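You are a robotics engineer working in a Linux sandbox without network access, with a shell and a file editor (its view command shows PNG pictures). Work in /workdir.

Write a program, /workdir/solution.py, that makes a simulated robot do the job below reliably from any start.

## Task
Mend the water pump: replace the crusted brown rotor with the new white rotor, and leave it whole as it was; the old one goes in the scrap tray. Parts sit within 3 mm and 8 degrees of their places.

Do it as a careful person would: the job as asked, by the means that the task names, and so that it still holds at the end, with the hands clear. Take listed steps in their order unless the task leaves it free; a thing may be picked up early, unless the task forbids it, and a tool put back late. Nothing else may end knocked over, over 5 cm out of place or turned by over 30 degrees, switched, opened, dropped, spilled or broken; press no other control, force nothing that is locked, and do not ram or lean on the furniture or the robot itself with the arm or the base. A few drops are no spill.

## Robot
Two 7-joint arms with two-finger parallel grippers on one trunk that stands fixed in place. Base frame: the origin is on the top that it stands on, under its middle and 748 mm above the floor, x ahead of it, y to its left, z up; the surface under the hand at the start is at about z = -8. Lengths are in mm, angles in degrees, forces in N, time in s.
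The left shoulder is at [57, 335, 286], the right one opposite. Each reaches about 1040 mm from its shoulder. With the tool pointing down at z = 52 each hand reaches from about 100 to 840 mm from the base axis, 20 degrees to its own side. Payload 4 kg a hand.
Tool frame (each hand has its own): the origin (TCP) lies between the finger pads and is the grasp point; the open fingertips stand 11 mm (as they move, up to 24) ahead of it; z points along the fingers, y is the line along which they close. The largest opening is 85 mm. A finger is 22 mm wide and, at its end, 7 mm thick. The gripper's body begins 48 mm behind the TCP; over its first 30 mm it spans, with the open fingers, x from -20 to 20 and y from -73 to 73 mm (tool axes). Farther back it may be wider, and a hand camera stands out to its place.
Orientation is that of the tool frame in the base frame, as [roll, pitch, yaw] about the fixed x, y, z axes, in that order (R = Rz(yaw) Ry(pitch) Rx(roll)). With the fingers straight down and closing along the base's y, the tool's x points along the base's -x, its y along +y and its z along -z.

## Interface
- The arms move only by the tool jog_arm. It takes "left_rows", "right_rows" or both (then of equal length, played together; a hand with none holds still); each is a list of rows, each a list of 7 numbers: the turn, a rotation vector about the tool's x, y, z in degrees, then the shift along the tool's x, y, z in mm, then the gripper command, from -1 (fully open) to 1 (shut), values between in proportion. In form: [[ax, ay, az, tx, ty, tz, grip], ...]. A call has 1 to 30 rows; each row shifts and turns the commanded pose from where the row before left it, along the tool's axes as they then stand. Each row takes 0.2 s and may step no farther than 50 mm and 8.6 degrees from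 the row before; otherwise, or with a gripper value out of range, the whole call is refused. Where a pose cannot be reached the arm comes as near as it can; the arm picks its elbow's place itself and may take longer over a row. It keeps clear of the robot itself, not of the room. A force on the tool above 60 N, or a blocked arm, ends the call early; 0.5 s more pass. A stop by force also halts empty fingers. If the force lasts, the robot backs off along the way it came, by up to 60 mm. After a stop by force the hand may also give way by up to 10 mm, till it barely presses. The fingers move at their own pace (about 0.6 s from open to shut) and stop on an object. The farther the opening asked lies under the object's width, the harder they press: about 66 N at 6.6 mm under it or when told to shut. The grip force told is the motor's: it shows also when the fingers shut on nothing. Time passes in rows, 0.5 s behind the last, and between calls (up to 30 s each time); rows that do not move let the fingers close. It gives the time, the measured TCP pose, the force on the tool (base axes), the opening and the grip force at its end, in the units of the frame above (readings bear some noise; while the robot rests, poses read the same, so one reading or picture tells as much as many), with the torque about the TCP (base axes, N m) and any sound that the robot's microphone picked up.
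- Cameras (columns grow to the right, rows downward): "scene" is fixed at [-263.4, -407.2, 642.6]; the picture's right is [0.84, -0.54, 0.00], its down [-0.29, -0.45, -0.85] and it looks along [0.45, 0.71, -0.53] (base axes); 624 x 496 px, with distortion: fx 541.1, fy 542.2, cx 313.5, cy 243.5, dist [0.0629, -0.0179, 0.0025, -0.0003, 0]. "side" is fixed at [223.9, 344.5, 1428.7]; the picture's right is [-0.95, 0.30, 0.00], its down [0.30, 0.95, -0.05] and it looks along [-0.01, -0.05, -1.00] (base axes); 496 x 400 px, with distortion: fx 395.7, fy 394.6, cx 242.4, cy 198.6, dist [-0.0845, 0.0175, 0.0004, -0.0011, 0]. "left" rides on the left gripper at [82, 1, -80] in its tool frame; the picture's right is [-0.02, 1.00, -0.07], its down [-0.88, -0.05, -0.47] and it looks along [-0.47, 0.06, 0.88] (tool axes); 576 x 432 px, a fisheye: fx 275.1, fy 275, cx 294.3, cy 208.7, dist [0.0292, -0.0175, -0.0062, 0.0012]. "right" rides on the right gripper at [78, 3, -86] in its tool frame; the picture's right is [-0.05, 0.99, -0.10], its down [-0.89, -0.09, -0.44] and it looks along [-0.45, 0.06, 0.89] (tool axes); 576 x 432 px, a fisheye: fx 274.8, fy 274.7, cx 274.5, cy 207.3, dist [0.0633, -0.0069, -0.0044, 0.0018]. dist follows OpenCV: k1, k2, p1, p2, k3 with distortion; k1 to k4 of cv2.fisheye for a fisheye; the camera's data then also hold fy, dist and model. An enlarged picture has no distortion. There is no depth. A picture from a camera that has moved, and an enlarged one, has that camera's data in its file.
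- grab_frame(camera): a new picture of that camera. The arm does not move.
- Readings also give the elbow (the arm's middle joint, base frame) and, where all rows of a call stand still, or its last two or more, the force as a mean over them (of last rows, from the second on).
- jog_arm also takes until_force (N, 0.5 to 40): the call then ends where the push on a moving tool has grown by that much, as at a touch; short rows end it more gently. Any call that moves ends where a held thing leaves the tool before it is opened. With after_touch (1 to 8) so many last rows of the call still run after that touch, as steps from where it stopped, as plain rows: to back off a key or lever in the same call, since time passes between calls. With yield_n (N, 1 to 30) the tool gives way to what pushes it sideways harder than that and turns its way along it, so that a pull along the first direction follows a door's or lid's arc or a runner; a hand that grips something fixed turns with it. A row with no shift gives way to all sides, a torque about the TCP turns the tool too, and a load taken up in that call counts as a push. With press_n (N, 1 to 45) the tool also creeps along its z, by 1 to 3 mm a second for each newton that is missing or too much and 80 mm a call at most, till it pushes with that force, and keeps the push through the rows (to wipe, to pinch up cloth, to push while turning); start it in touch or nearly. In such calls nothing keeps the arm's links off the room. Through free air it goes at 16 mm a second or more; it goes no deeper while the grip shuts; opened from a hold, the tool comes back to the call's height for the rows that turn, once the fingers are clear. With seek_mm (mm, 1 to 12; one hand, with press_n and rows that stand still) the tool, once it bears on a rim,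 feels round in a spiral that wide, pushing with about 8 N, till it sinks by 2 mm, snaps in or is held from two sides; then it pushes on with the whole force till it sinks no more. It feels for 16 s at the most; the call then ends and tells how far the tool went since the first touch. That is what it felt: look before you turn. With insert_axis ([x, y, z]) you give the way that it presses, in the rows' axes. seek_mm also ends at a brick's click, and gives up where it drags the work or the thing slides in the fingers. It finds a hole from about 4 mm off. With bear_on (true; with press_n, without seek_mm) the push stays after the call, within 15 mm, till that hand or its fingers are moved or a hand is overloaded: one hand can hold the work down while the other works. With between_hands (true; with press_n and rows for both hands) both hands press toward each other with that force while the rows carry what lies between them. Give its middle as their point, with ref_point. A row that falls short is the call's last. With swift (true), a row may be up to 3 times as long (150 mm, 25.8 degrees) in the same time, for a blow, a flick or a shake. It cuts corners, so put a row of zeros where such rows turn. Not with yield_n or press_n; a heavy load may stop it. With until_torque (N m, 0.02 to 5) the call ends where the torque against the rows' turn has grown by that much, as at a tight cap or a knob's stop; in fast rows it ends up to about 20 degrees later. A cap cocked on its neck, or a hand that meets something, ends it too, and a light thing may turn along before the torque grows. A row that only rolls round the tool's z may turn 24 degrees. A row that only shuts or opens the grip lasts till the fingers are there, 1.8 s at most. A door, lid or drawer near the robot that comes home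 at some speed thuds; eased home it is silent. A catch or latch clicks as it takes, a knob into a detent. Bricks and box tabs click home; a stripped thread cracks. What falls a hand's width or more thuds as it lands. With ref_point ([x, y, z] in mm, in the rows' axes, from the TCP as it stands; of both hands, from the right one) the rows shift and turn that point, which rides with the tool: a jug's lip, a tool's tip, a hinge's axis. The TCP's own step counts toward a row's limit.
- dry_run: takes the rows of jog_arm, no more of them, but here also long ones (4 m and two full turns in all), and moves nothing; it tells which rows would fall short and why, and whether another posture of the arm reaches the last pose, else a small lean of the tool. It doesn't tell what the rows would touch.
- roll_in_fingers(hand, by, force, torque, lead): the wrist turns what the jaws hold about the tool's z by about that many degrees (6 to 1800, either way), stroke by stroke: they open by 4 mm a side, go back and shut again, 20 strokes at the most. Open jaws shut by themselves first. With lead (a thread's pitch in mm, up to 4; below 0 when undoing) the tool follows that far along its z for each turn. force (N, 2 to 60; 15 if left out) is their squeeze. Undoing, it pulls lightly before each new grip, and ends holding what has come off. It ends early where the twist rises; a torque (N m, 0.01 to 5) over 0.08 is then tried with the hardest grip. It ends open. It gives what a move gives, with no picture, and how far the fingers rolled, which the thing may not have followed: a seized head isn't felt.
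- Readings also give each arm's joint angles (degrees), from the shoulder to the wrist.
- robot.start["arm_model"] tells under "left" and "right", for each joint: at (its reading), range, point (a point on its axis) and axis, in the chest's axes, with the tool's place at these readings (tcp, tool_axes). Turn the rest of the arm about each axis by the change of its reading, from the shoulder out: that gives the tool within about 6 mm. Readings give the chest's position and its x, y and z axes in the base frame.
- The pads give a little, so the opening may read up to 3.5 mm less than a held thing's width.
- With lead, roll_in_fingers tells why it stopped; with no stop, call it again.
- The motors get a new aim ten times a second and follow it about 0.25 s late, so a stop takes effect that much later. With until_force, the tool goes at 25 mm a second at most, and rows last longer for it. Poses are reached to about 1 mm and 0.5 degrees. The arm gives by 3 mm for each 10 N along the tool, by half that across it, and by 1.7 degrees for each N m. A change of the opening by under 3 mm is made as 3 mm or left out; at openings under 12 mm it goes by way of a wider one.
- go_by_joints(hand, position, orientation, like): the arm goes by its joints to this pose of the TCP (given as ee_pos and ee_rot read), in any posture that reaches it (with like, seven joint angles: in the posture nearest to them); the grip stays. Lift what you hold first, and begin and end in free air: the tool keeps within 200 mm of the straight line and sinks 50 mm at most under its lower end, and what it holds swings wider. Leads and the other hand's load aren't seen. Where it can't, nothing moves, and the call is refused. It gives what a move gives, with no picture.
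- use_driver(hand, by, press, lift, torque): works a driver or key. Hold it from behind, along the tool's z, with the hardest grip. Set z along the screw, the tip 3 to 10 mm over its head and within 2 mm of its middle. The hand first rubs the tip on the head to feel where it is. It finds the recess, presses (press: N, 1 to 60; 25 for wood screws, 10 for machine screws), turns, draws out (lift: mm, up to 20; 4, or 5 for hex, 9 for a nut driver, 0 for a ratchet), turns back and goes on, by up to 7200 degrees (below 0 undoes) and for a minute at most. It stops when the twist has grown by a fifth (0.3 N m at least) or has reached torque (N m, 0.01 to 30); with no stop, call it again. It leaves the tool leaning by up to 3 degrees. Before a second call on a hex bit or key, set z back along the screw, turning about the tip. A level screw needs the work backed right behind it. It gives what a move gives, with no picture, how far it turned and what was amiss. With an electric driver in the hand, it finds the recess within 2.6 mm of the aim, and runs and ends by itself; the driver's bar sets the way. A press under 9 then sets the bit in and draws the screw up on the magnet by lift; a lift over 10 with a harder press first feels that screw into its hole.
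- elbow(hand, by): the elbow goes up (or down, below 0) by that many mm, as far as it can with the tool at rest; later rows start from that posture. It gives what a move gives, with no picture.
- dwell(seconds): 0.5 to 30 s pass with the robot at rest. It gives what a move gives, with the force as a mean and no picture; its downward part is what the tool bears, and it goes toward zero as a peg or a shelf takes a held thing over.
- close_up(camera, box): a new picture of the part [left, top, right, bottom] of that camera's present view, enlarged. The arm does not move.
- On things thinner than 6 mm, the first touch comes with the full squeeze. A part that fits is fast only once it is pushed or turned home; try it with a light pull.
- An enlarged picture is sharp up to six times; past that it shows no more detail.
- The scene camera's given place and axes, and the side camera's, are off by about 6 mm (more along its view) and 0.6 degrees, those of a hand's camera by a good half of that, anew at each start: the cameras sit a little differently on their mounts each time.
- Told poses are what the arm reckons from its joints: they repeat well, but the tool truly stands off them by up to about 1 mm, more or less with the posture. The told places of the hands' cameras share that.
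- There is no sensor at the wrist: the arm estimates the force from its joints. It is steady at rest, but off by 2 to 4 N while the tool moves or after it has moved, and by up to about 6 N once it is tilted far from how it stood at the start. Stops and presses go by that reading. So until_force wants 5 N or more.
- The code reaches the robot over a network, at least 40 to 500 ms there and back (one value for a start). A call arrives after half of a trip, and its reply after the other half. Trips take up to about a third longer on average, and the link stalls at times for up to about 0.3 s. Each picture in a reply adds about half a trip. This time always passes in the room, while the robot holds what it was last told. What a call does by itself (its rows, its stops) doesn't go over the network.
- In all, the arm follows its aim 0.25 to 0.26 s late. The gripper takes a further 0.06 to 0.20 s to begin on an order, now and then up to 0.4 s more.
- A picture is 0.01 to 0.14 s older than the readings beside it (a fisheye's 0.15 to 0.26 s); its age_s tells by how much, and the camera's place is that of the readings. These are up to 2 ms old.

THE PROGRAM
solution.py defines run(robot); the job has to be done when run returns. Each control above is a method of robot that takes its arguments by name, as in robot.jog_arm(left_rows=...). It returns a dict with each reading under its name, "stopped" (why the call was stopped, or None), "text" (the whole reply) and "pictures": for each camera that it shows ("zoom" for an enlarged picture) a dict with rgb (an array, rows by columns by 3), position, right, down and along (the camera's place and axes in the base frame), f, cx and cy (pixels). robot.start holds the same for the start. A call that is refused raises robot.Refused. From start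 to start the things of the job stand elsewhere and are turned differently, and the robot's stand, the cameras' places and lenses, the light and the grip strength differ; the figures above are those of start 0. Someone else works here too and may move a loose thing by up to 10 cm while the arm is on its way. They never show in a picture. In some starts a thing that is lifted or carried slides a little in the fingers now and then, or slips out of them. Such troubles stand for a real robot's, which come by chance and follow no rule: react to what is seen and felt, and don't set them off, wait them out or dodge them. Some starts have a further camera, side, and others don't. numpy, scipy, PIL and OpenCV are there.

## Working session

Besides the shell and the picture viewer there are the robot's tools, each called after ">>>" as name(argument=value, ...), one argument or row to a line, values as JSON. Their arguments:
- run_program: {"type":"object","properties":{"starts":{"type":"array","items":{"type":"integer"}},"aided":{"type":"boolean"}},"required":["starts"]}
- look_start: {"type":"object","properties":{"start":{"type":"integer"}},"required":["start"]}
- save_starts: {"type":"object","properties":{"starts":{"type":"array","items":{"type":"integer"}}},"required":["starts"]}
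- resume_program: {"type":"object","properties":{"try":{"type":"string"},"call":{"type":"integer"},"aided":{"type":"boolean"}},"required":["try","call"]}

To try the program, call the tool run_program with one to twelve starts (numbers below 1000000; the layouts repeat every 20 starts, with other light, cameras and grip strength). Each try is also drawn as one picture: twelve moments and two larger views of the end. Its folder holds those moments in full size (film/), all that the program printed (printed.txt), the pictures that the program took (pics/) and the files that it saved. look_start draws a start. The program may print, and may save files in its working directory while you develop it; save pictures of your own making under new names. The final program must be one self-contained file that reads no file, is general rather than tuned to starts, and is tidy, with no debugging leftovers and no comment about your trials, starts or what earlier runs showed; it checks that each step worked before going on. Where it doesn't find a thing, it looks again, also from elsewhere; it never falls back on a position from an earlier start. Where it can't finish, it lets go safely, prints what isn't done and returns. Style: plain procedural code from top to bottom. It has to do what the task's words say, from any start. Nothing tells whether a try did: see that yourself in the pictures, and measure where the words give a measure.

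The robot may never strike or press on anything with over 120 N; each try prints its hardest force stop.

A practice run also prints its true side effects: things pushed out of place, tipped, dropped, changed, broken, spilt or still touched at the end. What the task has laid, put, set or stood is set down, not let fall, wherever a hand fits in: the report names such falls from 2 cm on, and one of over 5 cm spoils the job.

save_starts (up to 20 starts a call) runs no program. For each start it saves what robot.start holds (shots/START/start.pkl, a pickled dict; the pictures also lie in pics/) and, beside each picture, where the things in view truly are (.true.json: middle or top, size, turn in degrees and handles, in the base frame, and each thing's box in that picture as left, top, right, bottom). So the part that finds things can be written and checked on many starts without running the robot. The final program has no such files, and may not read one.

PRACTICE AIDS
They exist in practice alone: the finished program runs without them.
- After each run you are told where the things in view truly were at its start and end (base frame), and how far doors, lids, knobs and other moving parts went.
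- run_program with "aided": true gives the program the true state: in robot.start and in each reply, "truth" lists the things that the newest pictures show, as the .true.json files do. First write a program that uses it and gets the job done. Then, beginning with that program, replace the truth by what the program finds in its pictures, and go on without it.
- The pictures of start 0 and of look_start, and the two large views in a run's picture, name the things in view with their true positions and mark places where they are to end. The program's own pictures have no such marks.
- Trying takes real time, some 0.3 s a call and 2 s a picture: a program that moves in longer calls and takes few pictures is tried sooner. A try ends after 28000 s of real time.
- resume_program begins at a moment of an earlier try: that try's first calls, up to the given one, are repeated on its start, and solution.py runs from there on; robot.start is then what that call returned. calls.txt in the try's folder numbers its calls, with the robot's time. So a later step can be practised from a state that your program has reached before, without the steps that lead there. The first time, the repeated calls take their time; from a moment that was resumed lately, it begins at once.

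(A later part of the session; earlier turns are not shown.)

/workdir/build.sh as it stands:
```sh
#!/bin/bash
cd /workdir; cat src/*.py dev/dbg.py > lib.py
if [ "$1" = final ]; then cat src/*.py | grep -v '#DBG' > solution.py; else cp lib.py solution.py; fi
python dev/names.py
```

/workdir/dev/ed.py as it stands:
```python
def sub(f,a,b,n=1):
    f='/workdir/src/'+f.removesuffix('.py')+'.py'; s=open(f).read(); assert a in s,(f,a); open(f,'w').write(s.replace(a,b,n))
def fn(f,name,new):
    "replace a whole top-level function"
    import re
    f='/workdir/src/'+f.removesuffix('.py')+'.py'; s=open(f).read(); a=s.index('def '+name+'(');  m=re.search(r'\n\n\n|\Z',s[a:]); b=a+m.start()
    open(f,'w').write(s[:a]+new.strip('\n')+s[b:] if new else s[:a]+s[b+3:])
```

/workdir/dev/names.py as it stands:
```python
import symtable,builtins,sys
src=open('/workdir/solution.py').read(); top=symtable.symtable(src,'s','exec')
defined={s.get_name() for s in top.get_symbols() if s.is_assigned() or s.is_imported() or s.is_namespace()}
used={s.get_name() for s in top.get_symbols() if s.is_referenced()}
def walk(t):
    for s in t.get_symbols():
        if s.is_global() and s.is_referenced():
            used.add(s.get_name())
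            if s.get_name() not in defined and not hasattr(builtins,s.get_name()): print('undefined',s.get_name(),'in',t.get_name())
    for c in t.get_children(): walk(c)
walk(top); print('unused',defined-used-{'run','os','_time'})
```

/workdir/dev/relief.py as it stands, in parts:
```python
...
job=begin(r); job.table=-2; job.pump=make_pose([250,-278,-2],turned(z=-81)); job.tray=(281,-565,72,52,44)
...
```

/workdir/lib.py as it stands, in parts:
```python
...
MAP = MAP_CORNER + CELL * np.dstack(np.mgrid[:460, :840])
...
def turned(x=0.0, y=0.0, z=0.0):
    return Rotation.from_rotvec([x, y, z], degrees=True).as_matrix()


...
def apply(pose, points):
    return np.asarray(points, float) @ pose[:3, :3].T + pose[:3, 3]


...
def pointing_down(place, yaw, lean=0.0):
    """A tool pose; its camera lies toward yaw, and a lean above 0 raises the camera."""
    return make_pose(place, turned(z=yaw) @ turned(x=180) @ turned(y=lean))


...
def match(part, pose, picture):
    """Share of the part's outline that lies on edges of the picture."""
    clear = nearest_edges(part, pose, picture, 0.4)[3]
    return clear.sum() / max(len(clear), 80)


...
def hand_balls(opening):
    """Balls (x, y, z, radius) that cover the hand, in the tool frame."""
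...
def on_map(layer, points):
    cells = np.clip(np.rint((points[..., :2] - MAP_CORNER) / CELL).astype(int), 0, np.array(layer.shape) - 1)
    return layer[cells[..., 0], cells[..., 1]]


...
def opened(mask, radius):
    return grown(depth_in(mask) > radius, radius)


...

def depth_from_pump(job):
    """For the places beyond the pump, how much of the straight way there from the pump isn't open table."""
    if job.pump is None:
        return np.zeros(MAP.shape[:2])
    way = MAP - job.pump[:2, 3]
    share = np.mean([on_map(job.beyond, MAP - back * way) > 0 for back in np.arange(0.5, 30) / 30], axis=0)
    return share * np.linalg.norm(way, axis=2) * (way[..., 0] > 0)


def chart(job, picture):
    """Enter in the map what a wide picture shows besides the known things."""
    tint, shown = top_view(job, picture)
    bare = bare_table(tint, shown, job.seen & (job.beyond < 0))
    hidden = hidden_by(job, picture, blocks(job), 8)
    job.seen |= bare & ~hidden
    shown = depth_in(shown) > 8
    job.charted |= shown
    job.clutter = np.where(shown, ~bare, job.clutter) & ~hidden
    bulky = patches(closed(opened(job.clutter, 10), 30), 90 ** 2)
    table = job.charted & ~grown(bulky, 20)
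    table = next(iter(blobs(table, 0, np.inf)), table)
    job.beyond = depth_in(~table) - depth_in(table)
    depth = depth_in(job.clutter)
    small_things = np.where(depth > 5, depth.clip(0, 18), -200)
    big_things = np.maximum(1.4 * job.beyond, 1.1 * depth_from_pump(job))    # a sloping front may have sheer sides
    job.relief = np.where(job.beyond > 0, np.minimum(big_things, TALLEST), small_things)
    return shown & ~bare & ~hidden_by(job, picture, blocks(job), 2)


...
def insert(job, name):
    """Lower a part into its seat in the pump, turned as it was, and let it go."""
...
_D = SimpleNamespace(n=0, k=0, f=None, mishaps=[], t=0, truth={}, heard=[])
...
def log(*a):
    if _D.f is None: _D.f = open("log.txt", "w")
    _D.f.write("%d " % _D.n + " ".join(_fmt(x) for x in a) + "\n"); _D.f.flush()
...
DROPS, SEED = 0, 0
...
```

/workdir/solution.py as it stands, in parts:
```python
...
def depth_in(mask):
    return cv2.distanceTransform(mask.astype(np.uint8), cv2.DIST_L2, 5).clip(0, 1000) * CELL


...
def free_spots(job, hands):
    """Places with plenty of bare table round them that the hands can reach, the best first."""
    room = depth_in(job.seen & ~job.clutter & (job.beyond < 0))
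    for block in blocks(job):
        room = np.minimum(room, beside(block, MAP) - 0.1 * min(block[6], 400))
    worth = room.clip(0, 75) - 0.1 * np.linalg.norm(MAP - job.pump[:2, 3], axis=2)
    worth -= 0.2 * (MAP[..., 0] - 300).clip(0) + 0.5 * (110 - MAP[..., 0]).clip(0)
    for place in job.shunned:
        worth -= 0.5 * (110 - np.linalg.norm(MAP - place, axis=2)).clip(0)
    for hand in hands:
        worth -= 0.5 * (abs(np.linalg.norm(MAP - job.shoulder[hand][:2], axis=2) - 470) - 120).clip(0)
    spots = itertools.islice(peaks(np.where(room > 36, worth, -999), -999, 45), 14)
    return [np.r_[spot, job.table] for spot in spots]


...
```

View /workdir/pics/rel.png

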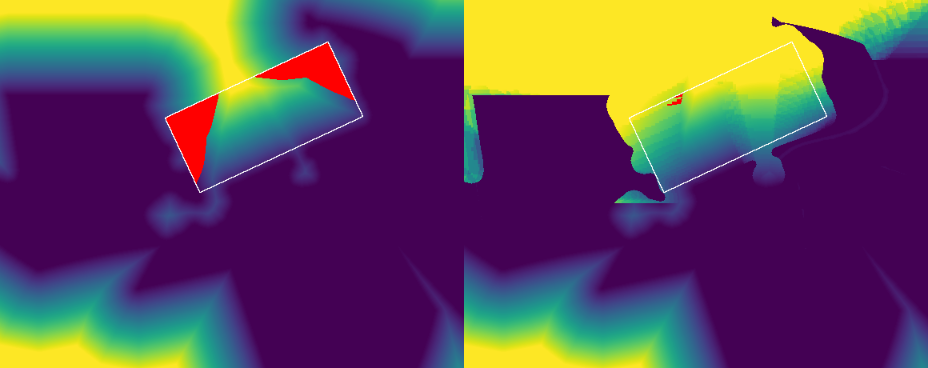

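```bash
cd /workdir && python - <<'E'
import sys; sys.path.insert(0,'/workdir/dev')
from ed import sub, fn
fn('g_map','depth_from_pump','''def depth_from_pump(job, mask):
    """How deep the places beyond the pump lie in a mask, along the straight way to them from the pump."""
    if job.pump is None:
        return np.zeros(mask.shape)
    way = MAP - job.pump[:2, 3]
    share = np.mean([on_map(mask, MAP - back * way) for back in np.arange(0.5, 30) / 30], axis=0)
    return share * np.linalg.norm(way, axis=2) * (mask & (way[..., 0] > 0))
''')
sub('g_map','''    big_things = np.maximum(1.4 * job.beyond, 1.1 * depth_from_pump(job))    # a sloping front may have sheer sides
''','''    # A big thing, such as the leaflet, slopes up from its front edge but may end in sheer sides.
    big_things = np.maximum(1.4 * job.beyond, 1.1 * depth_from_pump(job, opened(~table, 80)))
''')
E
./build.sh && python dev/relief.py
```

```text
unused set()
under old 236.53527256672726 now 39.37190524555144
```

View /workdir/pics/rel.png

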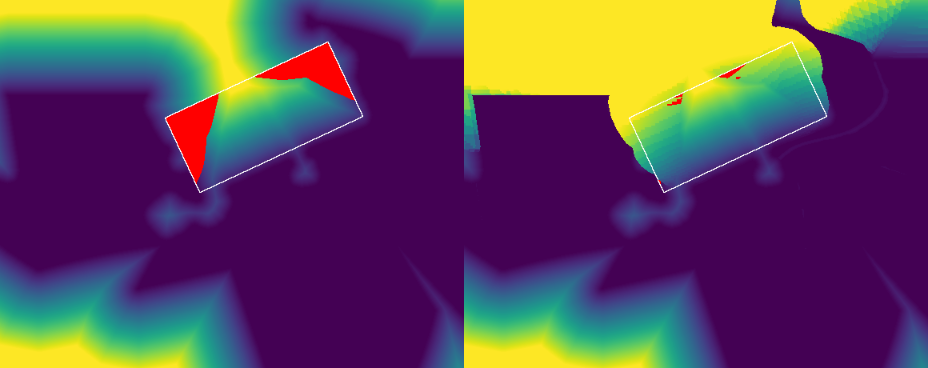

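```bash
cd /workdir && sed -i 's/1\.1 \* depth_from_pump/1.25 * depth_from_pump/' src/g_map.py && ./build.sh && python dev/relief.py && cat >> solution.py <<'E'

_spots0 = free_spots
def free_spots(job, hands):
    forced = abs(job.pump[1, 3] + 278) < 8 and len(hands) == 2 and not hasattr(_D, "forced")
    if forced:
        _D.forced = True; print("forced spot")
        return [np.array([373, 176, job.table])]
    return _spots0(job, hands)
E
```

```text
unused set()
under old 236.53527256672726 now 39.37190524555144
```

>>> run_program(
  starts=[51231,411,331],
)

```text
start 51231: the program ran to its end; ended at 1374 s after 685 calls; force stops 0; side effects: none; picture: runs/051_start51231/film.png
truly, at the start (base frame, mm): new white rotor middle [235.0, -76.0, 22.0], turned 156.0 degrees; filter ring middle [250.0, -278.0, 106.0], turned -81.0 degrees; chamber cover middle [250.0, -278.0, 94.0], turned -81.0 degrees; strainer middle [250.0, -278.0, 96.0], turned -81.0 degrees; pump scrap top [279.0, -564.0, 2.0], turned -108.0 degrees; pump leaflet middle [465.0, -182.0, 140.0], turned -65.0 degrees; scrap tray middle [279.0, -564.0, 12.0], turned -108.0 degrees; rotor rest middle [226.0, 55.0, 6.0], turned -137.0 degrees
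truly, at the end (base frame, mm): new white rotor middle [250.0, -279.0, 72.0], turned -141.0 degrees; filter ring middle [250.0, -278.0, 106.0], turned -81.0 degrees; chamber cover middle [250.0, -278.0, 94.0], turned -81.0 degrees; strainer middle [250.0, -278.0, 96.0], turned -126.0 degrees; crusted brown rotor middle [285.0, -568.0, 26.0], turned -40.0 degrees; pump scrap top [279.0, -564.0, 2.0], turned -108.0 degrees; rotor rest middle [226.0, 55.0, 6.0], turned -137.0 degrees; scrap tray middle [279.0, -564.0, 12.0], turned -108.0 degrees; pump leaflet middle [439.0, -205.0, 140.0], turned -58.0 degrees
Trying again: the strainer left the fingers.
forced spot
Trying again: there is no room for the old rotor.
Trying again: the strainer left the fingers.
Trying again: the strainer isn't where it was.
Trying again: the strainer isn't where it was.
Trying again: the strainer left the fingers.
The pump is mended and the old rotor is in the scrap tray.
calls 682 t 1373.8 | mishaps 80:strainer L 118:there is no room for old rotor 270:strainer L 306:strainer isn't where it was 401:strainer isn't where it was 592:strainer L

start 411: the program ran to its end; ended at 568 s after 316 calls; force stops 0; side effects: none; picture: runs/051_start411/film.png
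truly, at the start (base frame, mm): new white rotor middle [235.0, -76.0, 22.0], turned 156.0 degrees; filter ring middle [250.0, -278.0, 106.0], turned -81.0 degrees; chamber cover middle [250.0, -278.0, 94.0], turned -81.0 degrees; strainer middle [250.0, -278.0, 96.0], turned -81.0 degrees; pump scrap top [279.0, -564.0, 2.0], turned -108.0 degrees; pump leaflet middle [465.0, -182.0, 140.0], turned -65.0 degrees; scrap tray middle [279.0, -564.0, 12.0], turned -108.0 degrees; rotor rest middle [226.0, 55.0, 6.0], turned -137.0 degrees
truly, at the end (base frame, mm): new white rotor middle [250.0, -278.0, 72.0], turned 161.0 degrees; filter ring middle [250.0, -278.0, 106.0], turned -82.0 degrees; chamber cover middle [250.0, -278.0, 94.0], turned -82.0 degrees; strainer middle [250.0, -278.0, 96.0], turned -81.0 degrees; crusted brown rotor middle [283.0, -565.0, 26.0], turned -40.0 degrees; pump scrap top [279.0, -564.0, 2.0], turned -108.0 degrees; rotor rest middle [226.0, 55.0, 6.0], turned -137.0 degrees; scrap tray middle [279.0, -564.0, 12.0], turned -108.0 degrees
forced spot
Trying again: there is no room for the old rotor.
Trying again: the new rotor doesn't show between the fingers.
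Trying again: the new rotor isn't where it was.
The pump is mended and the old rotor is in the scrap tray.
calls 316 t 567.9 | mishaps 172:there is no room for old rotor 222:new rotor doesn't show between fingers 226:new rotor isn't where it was

start 331: the program ran to its end; ended at 538 s after 301 calls; force stops 0; side effects: none; picture: runs/051_start331/film.png
truly, at the start (base frame, mm): new white rotor middle [235.0, -76.0, 22.0], turned 156.0 degrees; filter ring middle [250.0, -278.0, 106.0], turned -81.0 degrees; chamber cover middle [250.0, -278.0, 94.0], turned -81.0 degrees; strainer middle [250.0, -278.0, 96.0], turned -81.0 degrees; pump scrap top [279.0, -564.0, 2.0], turned -108.0 degrees; pump leaflet middle [465.0, -182.0, 140.0], turned -65.0 degrees; scrap tray middle [279.0, -564.0, 12.0], turned -108.0 degrees
truly, at the end (base frame, mm): new white rotor middle [251.0, -278.0, 72.0], turned -138.0 degrees; filter ring middle [251.0, -278.0, 106.0], turned -81.0 degrees; chamber cover middle [250.0, -278.0, 94.0], turned -81.0 degrees; strainer middle [250.0, -278.0, 96.0], turned -82.0 degrees; crusted brown rotor middle [282.0, -566.0, 26.0], turned -40.0 degrees; pump scrap top [279.0, -564.0, 2.0], turned -108.0 degrees; rotor rest middle [226.0, 55.0, 6.0], turned -137.0 degrees; scrap tray middle [279.0, -564.0, 12.0], turned -108.0 degrees; pump leaflet middle [465.0, -182.0, 140.0], turned -65.0 degrees
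forced spot
Trying again: there is no room for the old rotor.
The pump is mended and the old rotor is in the scrap tray.
calls 301 t 537.6 | mishaps 179:there is no room for old rotor
```

```bash
cd /workdir && ./build.sh final && python -m py_compile solution.py && awk 'length>120' solution.py | wc -l; grep -c "forced\|DBG\|DROPS" solution.py; cp solution.py final_c.py
```

```text
unused set()
0
0
```

```bash
cd /workdir && rm -rf src_051 && cp -r src src_051 && cat > dev/leafhit.py <<'E'
import sys,re,numpy as np
sys.path.insert(0,'/workdir')
from lib import *
run,cx,cy,yaw,L,W,H=sys.argv[1],*map(float,sys.argv[2:8])
for l in open(f'/workdir/runs/{run}/log.txt'):
    m=re.match(r'(\d+)   \. (...) ([lr]) t\d+ \d+ <(\S+) (\S+) (\S+) y(\S+) t(\S+)>.* g(\S+)',l)
    if m:
        x,y,z,a,t,g=map(float,m.groups()[3:]); b=hand_balls(min(g,85)); p=apply(pointing_down([x,y,z],a),b[:,:3])
        q=(p[:,:2]-[cx,cy])@turned(z=yaw)[:2,:2]
        d=np.maximum.reduce([abs(q[:,0])-L/2,(p[:,2]-(q[:,1]+W/2)*H/W)/1.7,p[:,2]-H])-b[:,3]
        if d.min()<(5 if t>172 else 60): print('%.0f'%d.min(),l[:82].strip())
E
python dev/leafhit.py 051_start51231 465 -182 -65 450 206 284 | head -14; grep -E "^(80|270|592) +\. " runs/051_start51231/log.txt | cut -c1-150; grep -E "identify strainer 0\.[7-9]" runs/051_start51231/log.txt | cut -c1-80 | head
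```

```text
40 285   . jog l t476 12 <246.8 -86.0 22.3 y-153 t158.9> F [0.4 -1.6 2.0] g70.4 q3=-6
40 286   . jog l t477 1 <246.8 -86.1 22.7 y-153 t158.9> F [0.2 -1.4 1.9] g70.4 q3=-6
42 288   . jog l t479 2 <244.5 -88.1 22.9 y-153 t159.3> F [0.2 -0.7 1.9] g70.4 q3=-6
41 289   . jog l t480 2 <245.9 -87.2 22.8 y-153 t158.9> F [-1.7 0.0 0.4] g70.4 q3=-6
42 290   . jog l t481 2 <244.6 -87.9 22.6 y-153 t158.9> F [0.0 -0.9 0.1] g70.4 q3=-6
41 291   . jog l t482 2 <245.8 -88.3 23.8 y-152 t158.9> F [0.0 -0.1 0.2] g70.4 q3=-6
39 292   . jog l t483 1 <245.6 -87.7 23.5 y-152 t158.9> F [-0.5 -0.6 0.8] g51.6 q3=-6
48 293   . jog l t485 7 <245.0 -87.5 39.1 y-152 t158.9> F [-0.6 0.3 -0.1] g51.6 q3=-6
56 302   . jog l t528 1 <155.3 -13.2 23.5 y-60 t158.9> F [-0.5 0.5 1.4] g70.8 q3=2 q7
-3 523   . jog l t1093 10 <335.3 116.1 57.5 y-40 t179.8> F [-0.9 -0.4 2.2] g50.4 q3=-
-4 525   . jog l t1095 1 <335.7 115.5 52.2 y-40 t179.8> F [-0.3 2.2 3.0] g50.4 q3=-2
-4 526   . jog l t1097 5 <335.7 115.5 29.8 y-40 t179.8> F [-0.9 -0.1 1.7] g50.4 q3=-1
-4 527   . jog l t1099 9 <335.8 115.4 23.6 y-40 t179.9> F [-0.9 0.3 1.4] g50.4 q3=-1
-4 528   . jog l t1100 1 <335.8 115.4 23.5 y-40 t179.9> F [-0.8 0.1 0.8] g70.4 q3=-1
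80   . jog l t132 12 <160.6 -138.7 153.0 y-80 t179.9> F [0.0 -0.6 -0.4] g40.0 q3=-1 q7=2 e9 stopped in row 9 (left hand): the held thing left the tool
270   . jog l t448 19 <197.3 -129.2 169.6 y-100 t179.4> F [-0.9 1.2 0.4] g40.4 q3=-3 q7=25 e14 stopped in row 10 (left hand): the held thing left the 
592   . jog l t1216 4 <37.3 -140.7 65.3 y140 t122.8> F [-2.9 0.4 3.0] g39.6 q3=-17 q7=143 e52 
85 fit15 identify strainer 0.92 <-31.9 -78.2 -2.7 y-28 t0.0> d [-6.1 8.9 -0.2]
275 fit54 identify strainer 0.77 <248.1 -85.6 45.1 y180 t180.0> d [-5.0 0.8 47.6
384 fit94 identify strainer 0.71 <153.7 -10.8 46.0 y180 t180.0> d [-4.0 21.1 48.
505 fit155 identify strainer 0.74 <150.9 -14.3 42.1 y180 t180.0> d [-19.8 -22.6 
602 fit176 identify strainer 0.75 <-120.1 -141.2 21.3 y14 t88.6> d [-35.2 -6.4 2
```

```bash
cd /workdir && ls runs/051_start51231/map*.png | sed 's/.*map//; s/.png//' | tr '\n' ' '; ./L 051_start51231 514 536 100 | grep -v "fit\|no way" | cut -c1-75; python - <<'E'
import cv2,glob,numpy as np
fs=sorted(glob.glob('/workdir/runs/051_start51231/map*.png'))
b=[f for f in fs if int(f[-7:-4])<523][-2:]+[f for f in fs if int(f[-7:-4])>523][:1]
a=np.radians(-65); R=np.array([[np.cos(a),-np.sin(a)],[np.sin(a),np.cos(a)]])
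c=np.array([[225,103],[225,-103],[-225,-103],[-225,103]])@R.T+[465,-182]
px=np.c_[839-(c[:,1]+840)/2,459-(c[:,0]+160)/2].astype(np.int32)
ims=[]
for f in b:
    im=cv2.imread(f); cv2.polylines(im,[px],True,(0,255,255),1); im=im[:400,250:620].copy(); cv2.putText(im,f[-7:-4],(3,390),0,.6,(0,255,255),2); ims.append(im)
cv2.imwrite('/workdir/pics/rel.png',np.hstack(ims))
E
```

```text
054 061 084 274 311 338 346 351 368 381 406 436 445 451 469 485 500 504 601 515   . jog l t1051 2 <153.8 -10.6 78.8 y-52 t179.8> g70.8 q3=-4 q7=-25 e14
516   . jog l t1054 12 <153.8 -10.9 23.0 y-52 t179.8> g70.8 q3=-2 q7=-26 e1
517   . jog l t1055 1 <153.8 -11.0 23.4 y-52 t179.8> g70.8 q3=-2 q7=-26 e14
519   . jog l t1057 1 <153.8 -11.0 23.4 y-52 t179.8> g50.4 q3=-2 q7=-26 e14
520   . jog l t1059 7 <153.9 -11.4 39.9 y-52 t179.8> g50.4 q3=-3 q7=-25 e15
521   . jog l t1061 6 <154.0 -10.6 83.4 y-52 t179.8> g50.4 q3=-4 q7=-25 e16
523   . jog l t1093 10 <335.3 116.1 57.5 y-40 t179.8> g50.4 q3=-2 q7=0 e10 
525   . jog l t1095 1 <335.7 115.5 52.2 y-40 t179.8> g50.4 q3=-2 q7=0 e11 
526   . jog l t1097 5 <335.7 115.5 29.8 y-40 t179.8> g50.4 q3=-1 q7=-0 e11 
527   . jog l t1099 9 <335.8 115.4 23.6 y-40 t179.9> g50.4 q3=-1 q7=-0 e10 
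528   . jog l t1100 1 <335.8 115.4 23.5 y-40 t179.9> g70.4 q3=-1 q7=-0 e10 
529   . jog l t1101 4 <335.4 115.8 78.1 y-40 t179.9> g70.4 q3=-2 q7=0 e11 
531   . jog l t1104 12 <333.5 115.5 78.4 y-109 t163.0> g70.4 q3=-12 q7=33 e
532   . jog l t1108 12 <331.3 116.5 76.5 y-172 t147.2> g70.4 q3=-8 q7=15 e2
534   . jog l t1109 2 <333.1 114.7 76.8 y-172 t147.1> g70.4 q3=-8 q7=16 e29
535   . jog l t1112 12 <332.5 114.0 21.9 y-172 t147.2> g70.4 q3=-10 q7=-4 e
536   . jog l t1113 1 <332.5 114.1 22.0 y-172 t147.1> g70.4 q3=-10 q7=-4 e4
```

View /workdir/pics/rel.png

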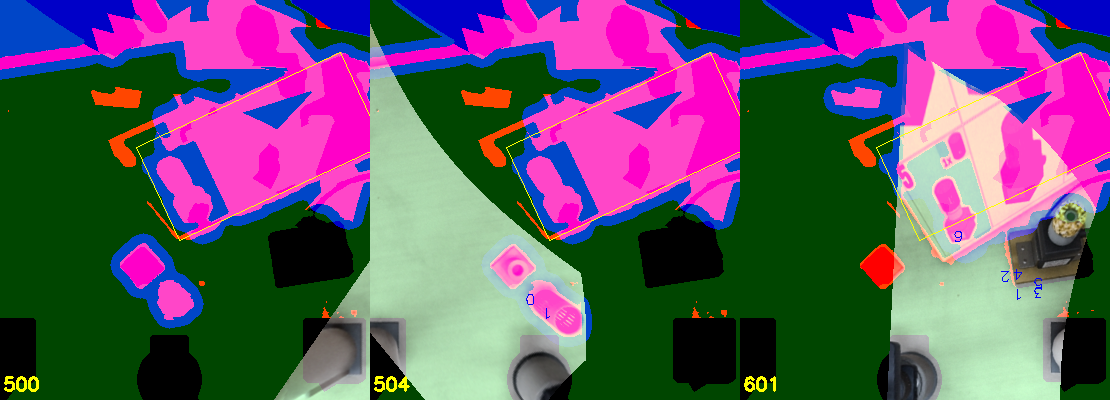

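```bash
cd /workdir && f=$(basename $(grep -l "def free_spots" src/*.py)) && python - $f <<'E'
import sys; sys.path.insert(0,'/workdir/dev')
from ed import sub
sub(sys.argv[1],'''    for place in job.shunned:
        worth -=''','''    worth -= 0.5 * (150 - depth_in(job.relief < 100)).clip(0)
    for place in job.shunned:
        worth -=''')
E
./build.sh final && python -m py_compile solution.py && awk 'length>120' solution.py | wc -l; grep -c "forced\|DBG\|DROPS" solution.py; cp solution.py final_d.py; rm -rf src_052; cp -r src src_052
```

```text
unused set()
0
0
```

>>> run_program(
  starts=[431,451,420,421,422,423,424,425,427,428,433,436],
)

```text
start 431: the program ran to its end; ended at 477 s after 260 calls; force stops 0; side effects: none; picture: runs/052_start431/film.png
truly, at the start (base frame, mm): new white rotor middle [235.0, -76.0, 22.0], turned 156.0 degrees; filter ring middle [250.0, -278.0, 106.0], turned -81.0 degrees; chamber cover middle [250.0, -278.0, 94.0], turned -81.0 degrees; strainer middle [250.0, -278.0, 96.0], turned -81.0 degrees; pump scrap top [279.0, -564.0, 2.0], turned -108.0 degrees; pump leaflet middle [465.0, -182.0, 140.0], turned -65.0 degrees; scrap tray middle [279.0, -564.0, 12.0], turned -108.0 degrees; rotor rest middle [226.0, 55.0, 6.0], turned -137.0 degrees
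truly, at the end (base frame, mm): new white rotor middle [251.0, -278.0, 72.0], turned 162.0 degrees; filter ring middle [251.0, -278.0, 106.0], turned -81.0 degrees; chamber cover middle [250.0, -278.0, 94.0], turned -81.0 degrees; strainer middle [250.0, -278.0, 96.0], turned -81.0 degrees; crusted brown rotor middle [287.0, -563.0, 26.0], turned -160.0 degrees; pump scrap top [279.0, -564.0, 2.0], turned -108.0 degrees; rotor rest middle [226.0, 55.0, 6.0], turned -137.0 degrees; scrap tray middle [279.0, -564.0, 12.0], turned -108.0 degrees; pump leaflet middle [465.0, -182.0, 140.0], turned -65.0 degrees
The pump is mended and the old rotor is in the scrap tray.

start 451: the program ran to its end; ended at 413 s after 250 calls; force stops 0; side effects: none; picture: runs/052_start451/film.png
truly, at the start (base frame, mm): new white rotor middle [235.0, -76.0, 22.0], turned 156.0 degrees; filter ring middle [250.0, -278.0, 106.0], turned -81.0 degrees; chamber cover middle [250.0, -278.0, 94.0], turned -81.0 degrees; strainer middle [250.0, -278.0, 96.0], turned -81.0 degrees; pump scrap top [279.0, -564.0, 2.0], turned -108.0 degrees; pump leaflet middle [465.0, -182.0, 140.0], turned -65.0 degrees; scrap tray middle [279.0, -564.0, 12.0], turned -108.0 degrees
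truly, at the end (base frame, mm): new white rotor middle [251.0, -278.0, 72.0], turned -138.0 degrees; filter ring middle [250.0, -278.0, 106.0], turned -82.0 degrees; chamber cover middle [250.0, -278.0, 94.0], turned -82.0 degrees; strainer middle [250.0, -278.0, 96.0], turned -82.0 degrees; crusted brown rotor middle [283.0, -566.0, 26.0], turned -160.0 degrees; pump scrap top [279.0, -564.0, 2.0], turned -108.0 degrees; rotor rest middle [226.0, 55.0, 6.0], turned -137.0 degrees; scrap tray middle [279.0, -564.0, 12.0], turned -108.0 degrees; pump leaflet middle [465.0, -182.0, 140.0], turned -65.0 degrees
The pump is mended and the old rotor is in the scrap tray.

start 420: the program ran to its end; ended at 454 s after 257 calls; force stops 0; side effects: none; picture: runs/052_start420/film.png
truly, at the start (base frame, mm): new white rotor middle [86.0, 566.0, 16.0], turned 37.0 degrees; filter ring middle [244.0, 227.0, 100.0], turned -83.0 degrees; chamber cover middle [244.0, 227.0, 88.0], turned -83.0 degrees; strainer middle [244.0, 227.0, 90.0], turned -83.0 degrees; pump scrap top [319.0, -64.0, -4.0], turned -98.0 degrees; scrap tray middle [319.0, -64.0, 5.0], turned -98.0 degrees; rotor rest middle [243.0, 513.0, 0.0], turned -77.0 degrees; pump leaflet middle [556.0, 346.0, 130.0], turned -78.0 degrees
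truly, at the end (base frame, mm): new white rotor middle [244.0, 228.0, 66.0], turned -82.0 degrees; filter ring middle [245.0, 227.0, 100.0], turned -83.0 degrees; chamber cover middle [244.0, 227.0, 88.0], turned -83.0 degrees; strainer middle [244.0, 227.0, 90.0], turned -90.0 degrees; crusted brown rotor middle [322.0, -62.0, 20.0], turned -120.0 degrees; pump scrap top [319.0, -64.0, -4.0], turned -98.0 degrees; rotor rest middle [243.0, 513.0, 0.0], turned -77.0 degrees; scrap tray middle [319.0, -64.0, 5.0], turned -98.0 degrees
The pump is mended and the old rotor is in the scrap tray.

start 421: the program ran to its end; ended at 564 s after 293 calls; force stops 0; side effects: none; picture: runs/052_start421/film.png
truly, at the start (base frame, mm): new white rotor middle [165.0, 297.0, 21.0], turned -136.0 degrees; filter ring middle [274.0, 106.0, 105.0], turned -101.0 degrees; chamber cover middle [274.0, 106.0, 93.0], turned -101.0 degrees; strainer middle [274.0, 106.0, 95.0], turned -101.0 degrees; pump scrap top [122.0, -123.0, 1.0], turned -71.0 degrees; pump leaflet middle [545.0, 52.0, 126.0], turned -99.0 degrees; rotor rest middle [347.0, 389.0, 5.0], turned -103.0 degrees; scrap tray middle [122.0, -123.0, 11.0], turned -71.0 degrees
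truly, at the end (base frame, mm): new white rotor middle [273.0, 106.0, 71.0], turned 141.0 degrees; filter ring middle [274.0, 106.0, 105.0], turned -101.0 degrees; chamber cover middle [274.0, 106.0, 93.0], turned -101.0 degrees; strainer middle [274.0, 106.0, 95.0], turned -97.0 degrees; crusted brown rotor middle [122.0, -127.0, 25.0], turned -100.0 degrees; pump scrap top [122.0, -123.0, 1.0], turned -71.0 degrees; scrap tray middle [122.0, -123.0, 11.0], turned -71.0 degrees
Trying again: the new rotor left the fingers.
The pump is mended and the old rotor is in the scrap tray.

start 422: the program ran to its end; ended at 391 s after 214 calls; force stops 0; side effects: none; picture: runs/052_start422/film.png
truly, at the start (base frame, mm): new white rotor middle [188.0, 296.0, 22.0], turned 156.0 degrees; filter ring middle [209.0, 118.0, 106.0], turned -89.0 degrees; chamber cover middle [209.0, 118.0, 94.0], turned -89.0 degrees; strainer middle [209.0, 118.0, 96.0], turned -89.0 degrees; pump scrap top [206.0, -155.0, 2.0], turned -78.0 degrees; pump leaflet middle [496.0, 53.0, 131.0], turned -82.0 degrees; rotor rest middle [224.0, 459.0, 6.0], turned -89.0 degrees; scrap tray middle [206.0, -155.0, 13.0], turned -78.0 degrees
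truly, at the end (base frame, mm): new white rotor middle [209.0, 117.0, 72.0], turned -147.0 degrees; filter ring middle [209.0, 118.0, 106.0], turned -90.0 degrees; chamber cover middle [209.0, 118.0, 94.0], turned -90.0 degrees; strainer middle [209.0, 118.0, 96.0], turned -89.0 degrees; crusted brown rotor middle [202.0, -161.0, 26.0], turned -120.0 degrees; pump scrap top [206.0, -155.0, 2.0], turned -78.0 degrees; rotor rest middle [224.0, 459.0, 6.0], turned -89.0 degrees; scrap tray middle [206.0, -155.0, 13.0], turned -78.0 degrees; pump leaflet middle [496.0, 53.0, 131.0], turned -82.0 degrees
The pump is mended and the old rotor is in the scrap tray.

start 423: the program ran to its end; ended at 332 s after 193 calls; force stops 0; side effects: none; picture: runs/052_start423/film.png
truly, at the start (base frame, mm): new white rotor middle [247.0, 204.0, 17.0], turned 140.0 degrees; filter ring middle [211.0, 98.0, 101.0], turned -97.0 degrees; chamber cover middle [211.0, 98.0, 89.0], turned -97.0 degrees; strainer middle [211.0, 98.0, 91.0], turned -97.0 degrees; pump scrap top [220.0, -134.0, -3.0], turned -78.0 degrees; pump leaflet middle [494.0, 125.0, 137.0], turned -90.0 degrees; scrap tray middle [220.0, -134.0, 6.0], turned -78.0 degrees; rotor rest middle [197.0, 427.0, 1.0], turned -126.0 degrees
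truly, at the end (base frame, mm): new white rotor middle [210.0, 98.0, 67.0], turned 144.0 degrees; filter ring middle [210.0, 98.0, 101.0], turned -96.0 degrees; chamber cover middle [211.0, 98.0, 89.0], turned -96.0 degrees; strainer middle [211.0, 98.0, 91.0], turned -96.0 degrees; crusted brown rotor middle [221.0, -132.0, 21.0], turned 180.0 degrees; pump scrap top [220.0, -134.0, -3.0], turned -78.0 degrees; rotor rest middle [197.0, 427.0, 1.0], turned -126.0 degrees; scrap tray middle [220.0, -134.0, 6.0], turned -78.0 degrees; pump leaflet middle [494.0, 125.0, 137.0], turned -90.0 degrees
The pump is mended and the old rotor is in the scrap tray.

start 424: the program ran to its end; ended at 353 s after 204 calls; force stops 0; side effects: none; picture: runs/052_start424/film.png
truly, at the start (base frame, mm): new white rotor middle [260.0, 73.0, 15.0], turned -145.0 degrees; filter ring middle [254.0, -65.0, 99.0], turned -75.0 degrees; chamber cover middle [254.0, -65.0, 87.0], turned -75.0 degrees; strainer middle [254.0, -65.0, 89.0], turned -75.0 degrees; pump scrap top [204.0, -301.0, -6.0], turned -105.0 degrees; pump leaflet middle [550.0, -61.0, 128.0], turned -60.0 degrees; scrap tray middle [204.0, -301.0, 4.0], turned -105.0 degrees
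truly, at the end (base frame, mm): new white rotor middle [254.0, -66.0, 65.0], turned -129.0 degrees; filter ring middle [254.0, -65.0, 99.0], turned -76.0 degrees; chamber cover middle [254.0, -65.0, 87.0], turned -76.0 degrees; strainer middle [254.0, -65.0, 89.0], turned -80.0 degrees; crusted brown rotor middle [208.0, -304.0, 18.0], turned -80.0 degrees; pump scrap top [204.0, -301.0, -6.0], turned -105.0 degrees; scrap tray middle [204.0, -301.0, 4.0], turned -105.0 degrees; pump leaflet middle [550.0, -61.0, 128.0], turned -60.0 degrees
The pump is mended and the old rotor is in the scrap tray.

start 425: the program ran to its end; ended at 310 s after 189 calls; force stops 0; side effects: none; picture: runs/052_start425/film.png
truly, at the start (base frame, mm): new white rotor middle [153.0, 148.0, 21.0], turned -27.0 degrees; filter ring middle [220.0, 191.0, 105.0], turned -79.0 degrees; chamber cover middle [220.0, 191.0, 93.0], turned -79.0 degrees; strainer middle [220.0, 191.0, 95.0], turned -79.0 degrees; pump scrap top [173.0, -35.0, 1.0], turned -48.0 degrees; pump leaflet middle [476.0, 222.0, 139.0], turned -69.0 degrees; scrap tray middle [173.0, -35.0, 11.0], turned -48.0 degrees
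truly, at the end (base frame, mm): new white rotor middle [220.0, 191.0, 71.0], turned 42.0 degrees; filter ring middle [219.0, 191.0, 105.0], turned -81.0 degrees; chamber cover middle [220.0, 191.0, 93.0], turned -84.0 degrees; strainer middle [220.0, 191.0, 95.0], turned -78.0 degrees; crusted brown rotor middle [173.0, -31.0, 25.0], turned -120.0 degrees; pump scrap top [173.0, -35.0, 1.0], turned -48.0 degrees; scrap tray middle [173.0, -35.0, 11.0], turned -48.0 degrees; pump leaflet middle [476.0, 222.0, 139.0], turned -69.0 degrees
The pump is mended and the old rotor is in the scrap tray.

start 427: the program ran to its end; ended at 322 s after 221 calls; force stops 0; side effects: none; picture: runs/052_start427/film.png
truly, at the start (base frame, mm): new white rotor middle [190.0, 245.0, 19.0], turned -93.0 degrees; filter ring middle [199.0, 104.0, 103.0], turned -90.0 degrees; chamber cover middle [199.0, 104.0, 91.0], turned -90.0 degrees; strainer middle [199.0, 104.0, 93.0], turned -90.0 degrees; pump scrap top [231.0, -178.0, -1.0], turned -73.0 degrees; pump leaflet middle [514.0, 63.0, 125.0], turned -80.0 degrees; scrap tray middle [231.0, -178.0, 10.0], turned -73.0 degrees; rotor rest middle [180.0, 352.0, 3.0], turned -105.0 degrees
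truly, at the end (base frame, mm): new white rotor middle [199.0, 105.0, 69.0], turned -90.0 degrees; filter ring middle [199.0, 104.0, 103.0], turned -91.0 degrees; chamber cover middle [199.0, 104.0, 91.0], turned -91.0 degrees; strainer middle [199.0, 104.0, 93.0], turned -90.0 degrees; crusted brown rotor middle [228.0, -184.0, 23.0], turned -139.0 degrees; pump scrap top [231.0, -178.0, -1.0], turned -73.0 degrees; scrap tray middle [231.0, -178.0, 10.0], turned -73.0 degrees; rotor rest middle [180.0, 352.0, 3.0], turned -105.0 degrees; pump leaflet middle [514.0, 63.0, 125.0], turned -80.0 degrees
The pump is mended and the old rotor is in the scrap tray.

start 428: the program ran to its end; ended at 360 s after 238 calls; force stops 0; side effects: none; picture: runs/052_start428/film.png
truly, at the start (base frame, mm): new white rotor middle [148.0, 251.0, 22.0], turned 31.0 degrees; filter ring middle [212.0, 263.0, 106.0], turned -82.0 degrees; chamber cover middle [212.0, 263.0, 94.0], turned -82.0 degrees; strainer middle [212.0, 263.0, 96.0], turned -82.0 degrees; pump scrap top [136.0, -65.0, 1.0], turned -122.0 degrees; pump leaflet middle [448.0, 355.0, 140.0], turned -74.0 degrees; scrap tray middle [136.0, -65.0, 11.0], turned -122.0 degrees
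truly, at the end (base frame, mm): new white rotor middle [213.0, 262.0, 72.0], turned 159.0 degrees; filter ring middle [212.0, 262.0, 106.0], turned -81.0 degrees; chamber cover middle [212.0, 263.0, 94.0], turned -81.0 degrees; strainer middle [212.0, 263.0, 96.0], turned -81.0 degrees; crusted brown rotor middle [137.0, -65.0, 25.0], turned -80.0 degrees; pump scrap top [136.0, -65.0, 1.0], turned -122.0 degrees; rotor rest middle [112.0, 583.0, 6.0], turned -42.0 degrees; scrap tray middle [136.0, -65.0, 11.0], turned -122.0 degrees; pump leaflet middle [448.0, 355.0, 140.0], turned -74.0 degrees
Trying again: the strainer doesn't show between the fingers.
Trying again: the new rotor isn't where it was.
The pump is mended and the old rotor is in the scrap tray.

start 433: the program ran to its end; ended at 392 s after 222 calls; force stops 0; side effects: none; picture: runs/052_start433/film.png
truly, at the start (base frame, mm): new white rotor middle [85.0, 223.0, 21.0], turned 78.0 degrees; filter ring middle [165.0, 140.0, 106.0], turned -76.0 degrees; chamber cover middle [165.0, 140.0, 94.0], turned -76.0 degrees; strainer middle [165.0, 140.0, 96.0], turned -76.0 degrees; pump scrap top [182.0, -52.0, 1.0], turned -90.0 degrees; pump leaflet middle [410.0, 312.0, 124.0], turned -61.0 degrees; scrap tray middle [182.0, -52.0, 11.0], turned -90.0 degrees; rotor rest middle [114.0, 490.0, 5.0], turned -127.0 degrees
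truly, at the end (base frame, mm): new white rotor middle [165.0, 141.0, 71.0], turned 45.0 degrees; filter ring middle [165.0, 140.0, 106.0], turned -77.0 degrees; chamber cover middle [165.0, 140.0, 94.0], turned -77.0 degrees; strainer middle [165.0, 140.0, 96.0], turned -76.0 degrees; crusted brown rotor middle [184.0, -50.0, 25.0], turned -180.0 degrees; pump scrap top [182.0, -52.0, 1.0], turned -90.0 degrees; rotor rest middle [114.0, 490.0, 5.0], turned -127.0 degrees; scrap tray middle [182.0, -52.0, 11.0], turned -90.0 degrees; pump leaflet middle [410.0, 312.0, 124.0], turned -61.0 degrees
The pump is mended and the old rotor is in the scrap tray.

start 436: the program ran to its end; ended at 441 s after 277 calls; force stops 0; side effects: none; picture: runs/052_start436/film.png
truly, at the start (base frame, mm): new white rotor middle [296.0, 255.0, 21.0], turned -148.0 degrees; filter ring middle [194.0, 90.0, 105.0], turned -89.0 degrees; chamber cover middle [194.0, 90.0, 93.0], turned -89.0 degrees; strainer middle [194.0, 90.0, 95.0], turned -89.0 degrees; pump scrap top [102.0, -174.0, 1.0], turned -104.0 degrees; pump leaflet middle [538.0, 127.0, 120.0], turned -89.0 degrees
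truly, at the end (base frame, mm): new white rotor middle [194.0, 90.0, 71.0], turned -150.0 degrees; filter ring middle [194.0, 91.0, 105.0], turned -90.0 degrees; chamber cover middle [194.0, 90.0, 93.0], turned -90.0 degrees; strainer middle [194.0, 90.0, 95.0], turned -89.0 degrees; crusted brown rotor middle [101.0, -170.0, 25.0], turned -80.0 degrees; pump scrap top [102.0, -174.0, 1.0], turned -104.0 degrees; scrap tray middle [102.0, -174.0, 11.0], turned -104.0 degrees
The pump is mended and the old rotor is in the scrap tray.
```

>>> run_program(
  starts=[426,429,430,432,434,435,437,438,439],
)

```text
start 426: the program ran to its end; ended at 338 s after 210 calls; force stops 0; side effects: none; picture: runs/053_start426/film.png
truly, at the start (base frame, mm): new white rotor middle [242.0, 257.0, 16.0], turned -143.0 degrees; filter ring middle [223.0, 120.0, 100.0], turned -88.0 degrees; chamber cover middle [223.0, 120.0, 88.0], turned -88.0 degrees; strainer middle [223.0, 120.0, 90.0], turned -88.0 degrees; pump scrap top [206.0, -206.0, -4.0], turned -108.0 degrees; pump leaflet middle [544.0, 158.0, 131.0], turned -90.0 degrees; scrap tray middle [206.0, -206.0, 5.0], turned -108.0 degrees
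truly, at the end (base frame, mm): 
The pump is mended and the old rotor is in the scrap tray.

start 429: the program ran to its end; ended at 356 s after 234 calls; force stops 0; side effects: none; picture: runs/053_start429/film.png
truly, at the start (base frame, mm): new white rotor middle [261.0, 63.0, 16.0], turned 61.0 degrees; filter ring middle [167.0, -94.0, 101.0], turned -77.0 degrees; chamber cover middle [167.0, -94.0, 89.0], turned -77.0 degrees; strainer middle [167.0, -94.0, 91.0], turned -77.0 degrees; pump scrap top [243.0, -393.0, -4.0], turned -135.0 degrees; pump leaflet middle [482.0, -113.0, 133.0], turned -70.0 degrees; scrap tray middle [243.0, -393.0, 6.0], turned -135.0 degrees
truly, at the end (base frame, mm): 
The pump is mended and the old rotor is in the scrap tray.

start 430: the program ran to its end; ended at 351 s after 215 calls; force stops 0; side effects: none; picture: runs/053_start430/film.png
truly, at the start (base frame, mm): new white rotor middle [151.0, 269.0, 20.0], turned 102.0 degrees; filter ring middle [201.0, 130.0, 105.0], turned -78.0 degrees; chamber cover middle [201.0, 130.0, 93.0], turned -78.0 degrees; strainer middle [201.0, 130.0, 95.0], turned -78.0 degrees; pump scrap top [193.0, -214.0, 1.0], turned -50.0 degrees; pump leaflet middle [475.0, 229.0, 138.0], turned -80.0 degrees; rotor rest middle [164.0, 473.0, 4.0], turned -98.0 degrees
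truly, at the end (base frame, mm): new white rotor middle [201.0, 130.0, 70.0], turned 102.0 degrees; filter ring middle [201.0, 130.0, 105.0], turned -77.0 degrees; chamber cover middle [201.0, 130.0, 93.0], turned -77.0 degrees; strainer middle [201.0, 130.0, 95.0], turned -77.0 degrees; crusted brown rotor middle [191.0, -216.0, 25.0], turned 161.0 degrees; pump scrap top [193.0, -214.0, 1.0], turned -50.0 degrees; rotor rest middle [164.0, 473.0, 4.0], turned -98.0 degrees; scrap tray middle [193.0, -214.0, 11.0], turned -50.0 degrees; pump leaflet middle [475.0, 229.0, 138.0], turned -80.0 degrees
The pump is mended and the old rotor is in the scrap tray.

start 432: the program ran to its end; ended at 387 s after 220 calls; force stops 0; side effects: none; picture: runs/053_start432/film.png
truly, at the start (base frame, mm): new white rotor middle [113.0, 168.0, 16.0], turned 178.0 degrees; filter ring middle [185.0, 130.0, 100.0], turned -76.0 degrees; chamber cover middle [185.0, 130.0, 88.0], turned -76.0 degrees; strainer middle [185.0, 130.0, 90.0], turned -76.0 degrees; pump scrap top [256.0, -206.0, -4.0], turned -85.0 degrees; pump leaflet middle [492.0, 253.0, 124.0], turned -80.0 degrees; scrap tray middle [256.0, -206.0, 5.0], turned -85.0 degrees
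truly, at the end (base frame, mm): new white rotor middle [186.0, 130.0, 66.0], turned -135.0 degrees; filter ring middle [185.0, 130.0, 100.0], turned -75.0 degrees; chamber cover middle [185.0, 130.0, 88.0], turned -75.0 degrees; strainer middle [185.0, 130.0, 90.0], turned -80.0 degrees; crusted brown rotor middle [257.0, -209.0, 20.0], turned -80.0 degrees; pump scrap top [256.0, -206.0, -4.0], turned -85.0 degrees; scrap tray middle [256.0, -206.0, 5.0], turned -85.0 degrees; rotor rest middle [59.0, 483.0, 0.0], turned -126.0 degrees; pump leaflet middle [492.0, 253.0, 124.0], turned -80.0 degrees
The pump is mended and the old rotor is in the scrap tray.

start 434: the program ran to its end; ended at 608 s after 284 calls; force stops 0; side effects: none; picture: runs/053_start434/film.png
truly, at the start (base frame, mm): new white rotor middle [16.0, 144.0, 18.0], turned 104.0 degrees; filter ring middle [241.0, -169.0, 102.0], turned -54.0 degrees; chamber cover middle [241.0, -169.0, 90.0], turned -54.0 degrees; strainer middle [241.0, -169.0, 92.0], turned -54.0 degrees; pump scrap top [353.0, -383.0, -2.0], turned -77.0 degrees; pump leaflet middle [531.0, -63.0, 127.0], turned -46.0 degrees; scrap tray middle [353.0, -383.0, 8.0], turned -77.0 degrees
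truly, at the end (base frame, mm): 
Trying again: the old rotor isn't where it was.
The pump is mended and the old rotor is in the scrap tray.

start 435: the program ran to its end; ended at 349 s after 218 calls; force stops 0; side effects: none; picture: runs/053_start435/film.png
truly, at the start (base frame, mm): new white rotor middle [140.0, 222.0, 19.0], turned 31.0 degrees; strainer middle [239.0, 26.0, 93.0], turned -76.0 degrees; pump scrap top [255.0, -273.0, -2.0], turned -67.0 degrees; pump leaflet middle [528.0, 37.0, 133.0], turned -66.0 degrees; scrap tray middle [255.0, -273.0, 8.0], turned -67.0 degrees
truly, at the end (base frame, mm): new white rotor middle [239.0, 26.0, 69.0], turned 108.0 degrees; filter ring middle [239.0, 26.0, 103.0], turned -75.0 degrees; chamber cover middle [239.0, 26.0, 91.0], turned -75.0 degrees; strainer middle [239.0, 26.0, 93.0], turned -76.0 degrees; crusted brown rotor middle [255.0, -274.0, 22.0], turned -100.0 degrees; pump scrap top [255.0, -273.0, -2.0], turned -67.0 degrees; scrap tray middle [255.0, -273.0, 8.0], turned -67.0 degrees; rotor rest middle [168.0, 338.0, 3.0], turned -91.0 degrees; pump leaflet middle [528.0, 37.0, 133.0], turned -66.0 degrees
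The pump is mended and the old rotor is in the scrap tray.

start 437: the program ran to its end; ended at 399 s after 243 calls; force stops 0; side effects: none; picture: runs/053_start437/film.png
truly, at the start (base frame, mm): 
truly, at the end (base frame, mm): 
The pump is mended and the old rotor is in the scrap tray.

start 438: the program ran to its end; ended at 441 s after 250 calls; force stops 0; side effects: none; picture: runs/053_start438/film.png
truly, at the start (base frame, mm): 
truly, at the end (base frame, mm): 
Trying again: the new rotor doesn't show between the fingers.
Trying again: the new rotor isn't where it was.
The pump is mended and the old rotor is in the scrap tray.

start 439: the program ran to its end; ended at 281 s after 199 calls; force stops 0; side effects: none; picture: runs/053_start439/film.png
truly, at the start (base frame, mm): 
truly, at the end (base frame, mm): 
Trying again: the strainer doesn't show between the fingers.
The pump is mended and the old rotor is in the scrap tray.
```

```bash
cd /workdir && cmp solution.py runs/053_start439/solution.py && cmp solution.py runs/052_start431/solution.py && echo same && python - <<'E'
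import cv2,glob,numpy as np
rows=[]
for s in (426,429,434,437,438,439):
    fs=sorted(glob.glob(f'runs/053_start{s}/film/*.png'))
    pair=[cv2.resize(cv2.imread(f),(360,286),interpolation=cv2.INTER_AREA) for f in (fs[0],fs[-1])]
    for im,t in zip(pair,('start','end')): cv2.putText(im,f'{s} {t}',(4,278),0,.6,(0,255,255),2)
    rows.append(np.hstack(pair))
cv2.imwrite('pics/m.png',np.vstack([np.hstack(rows[i:i+2]) for i in (0,2,4)]))
E
```

```text
same
```

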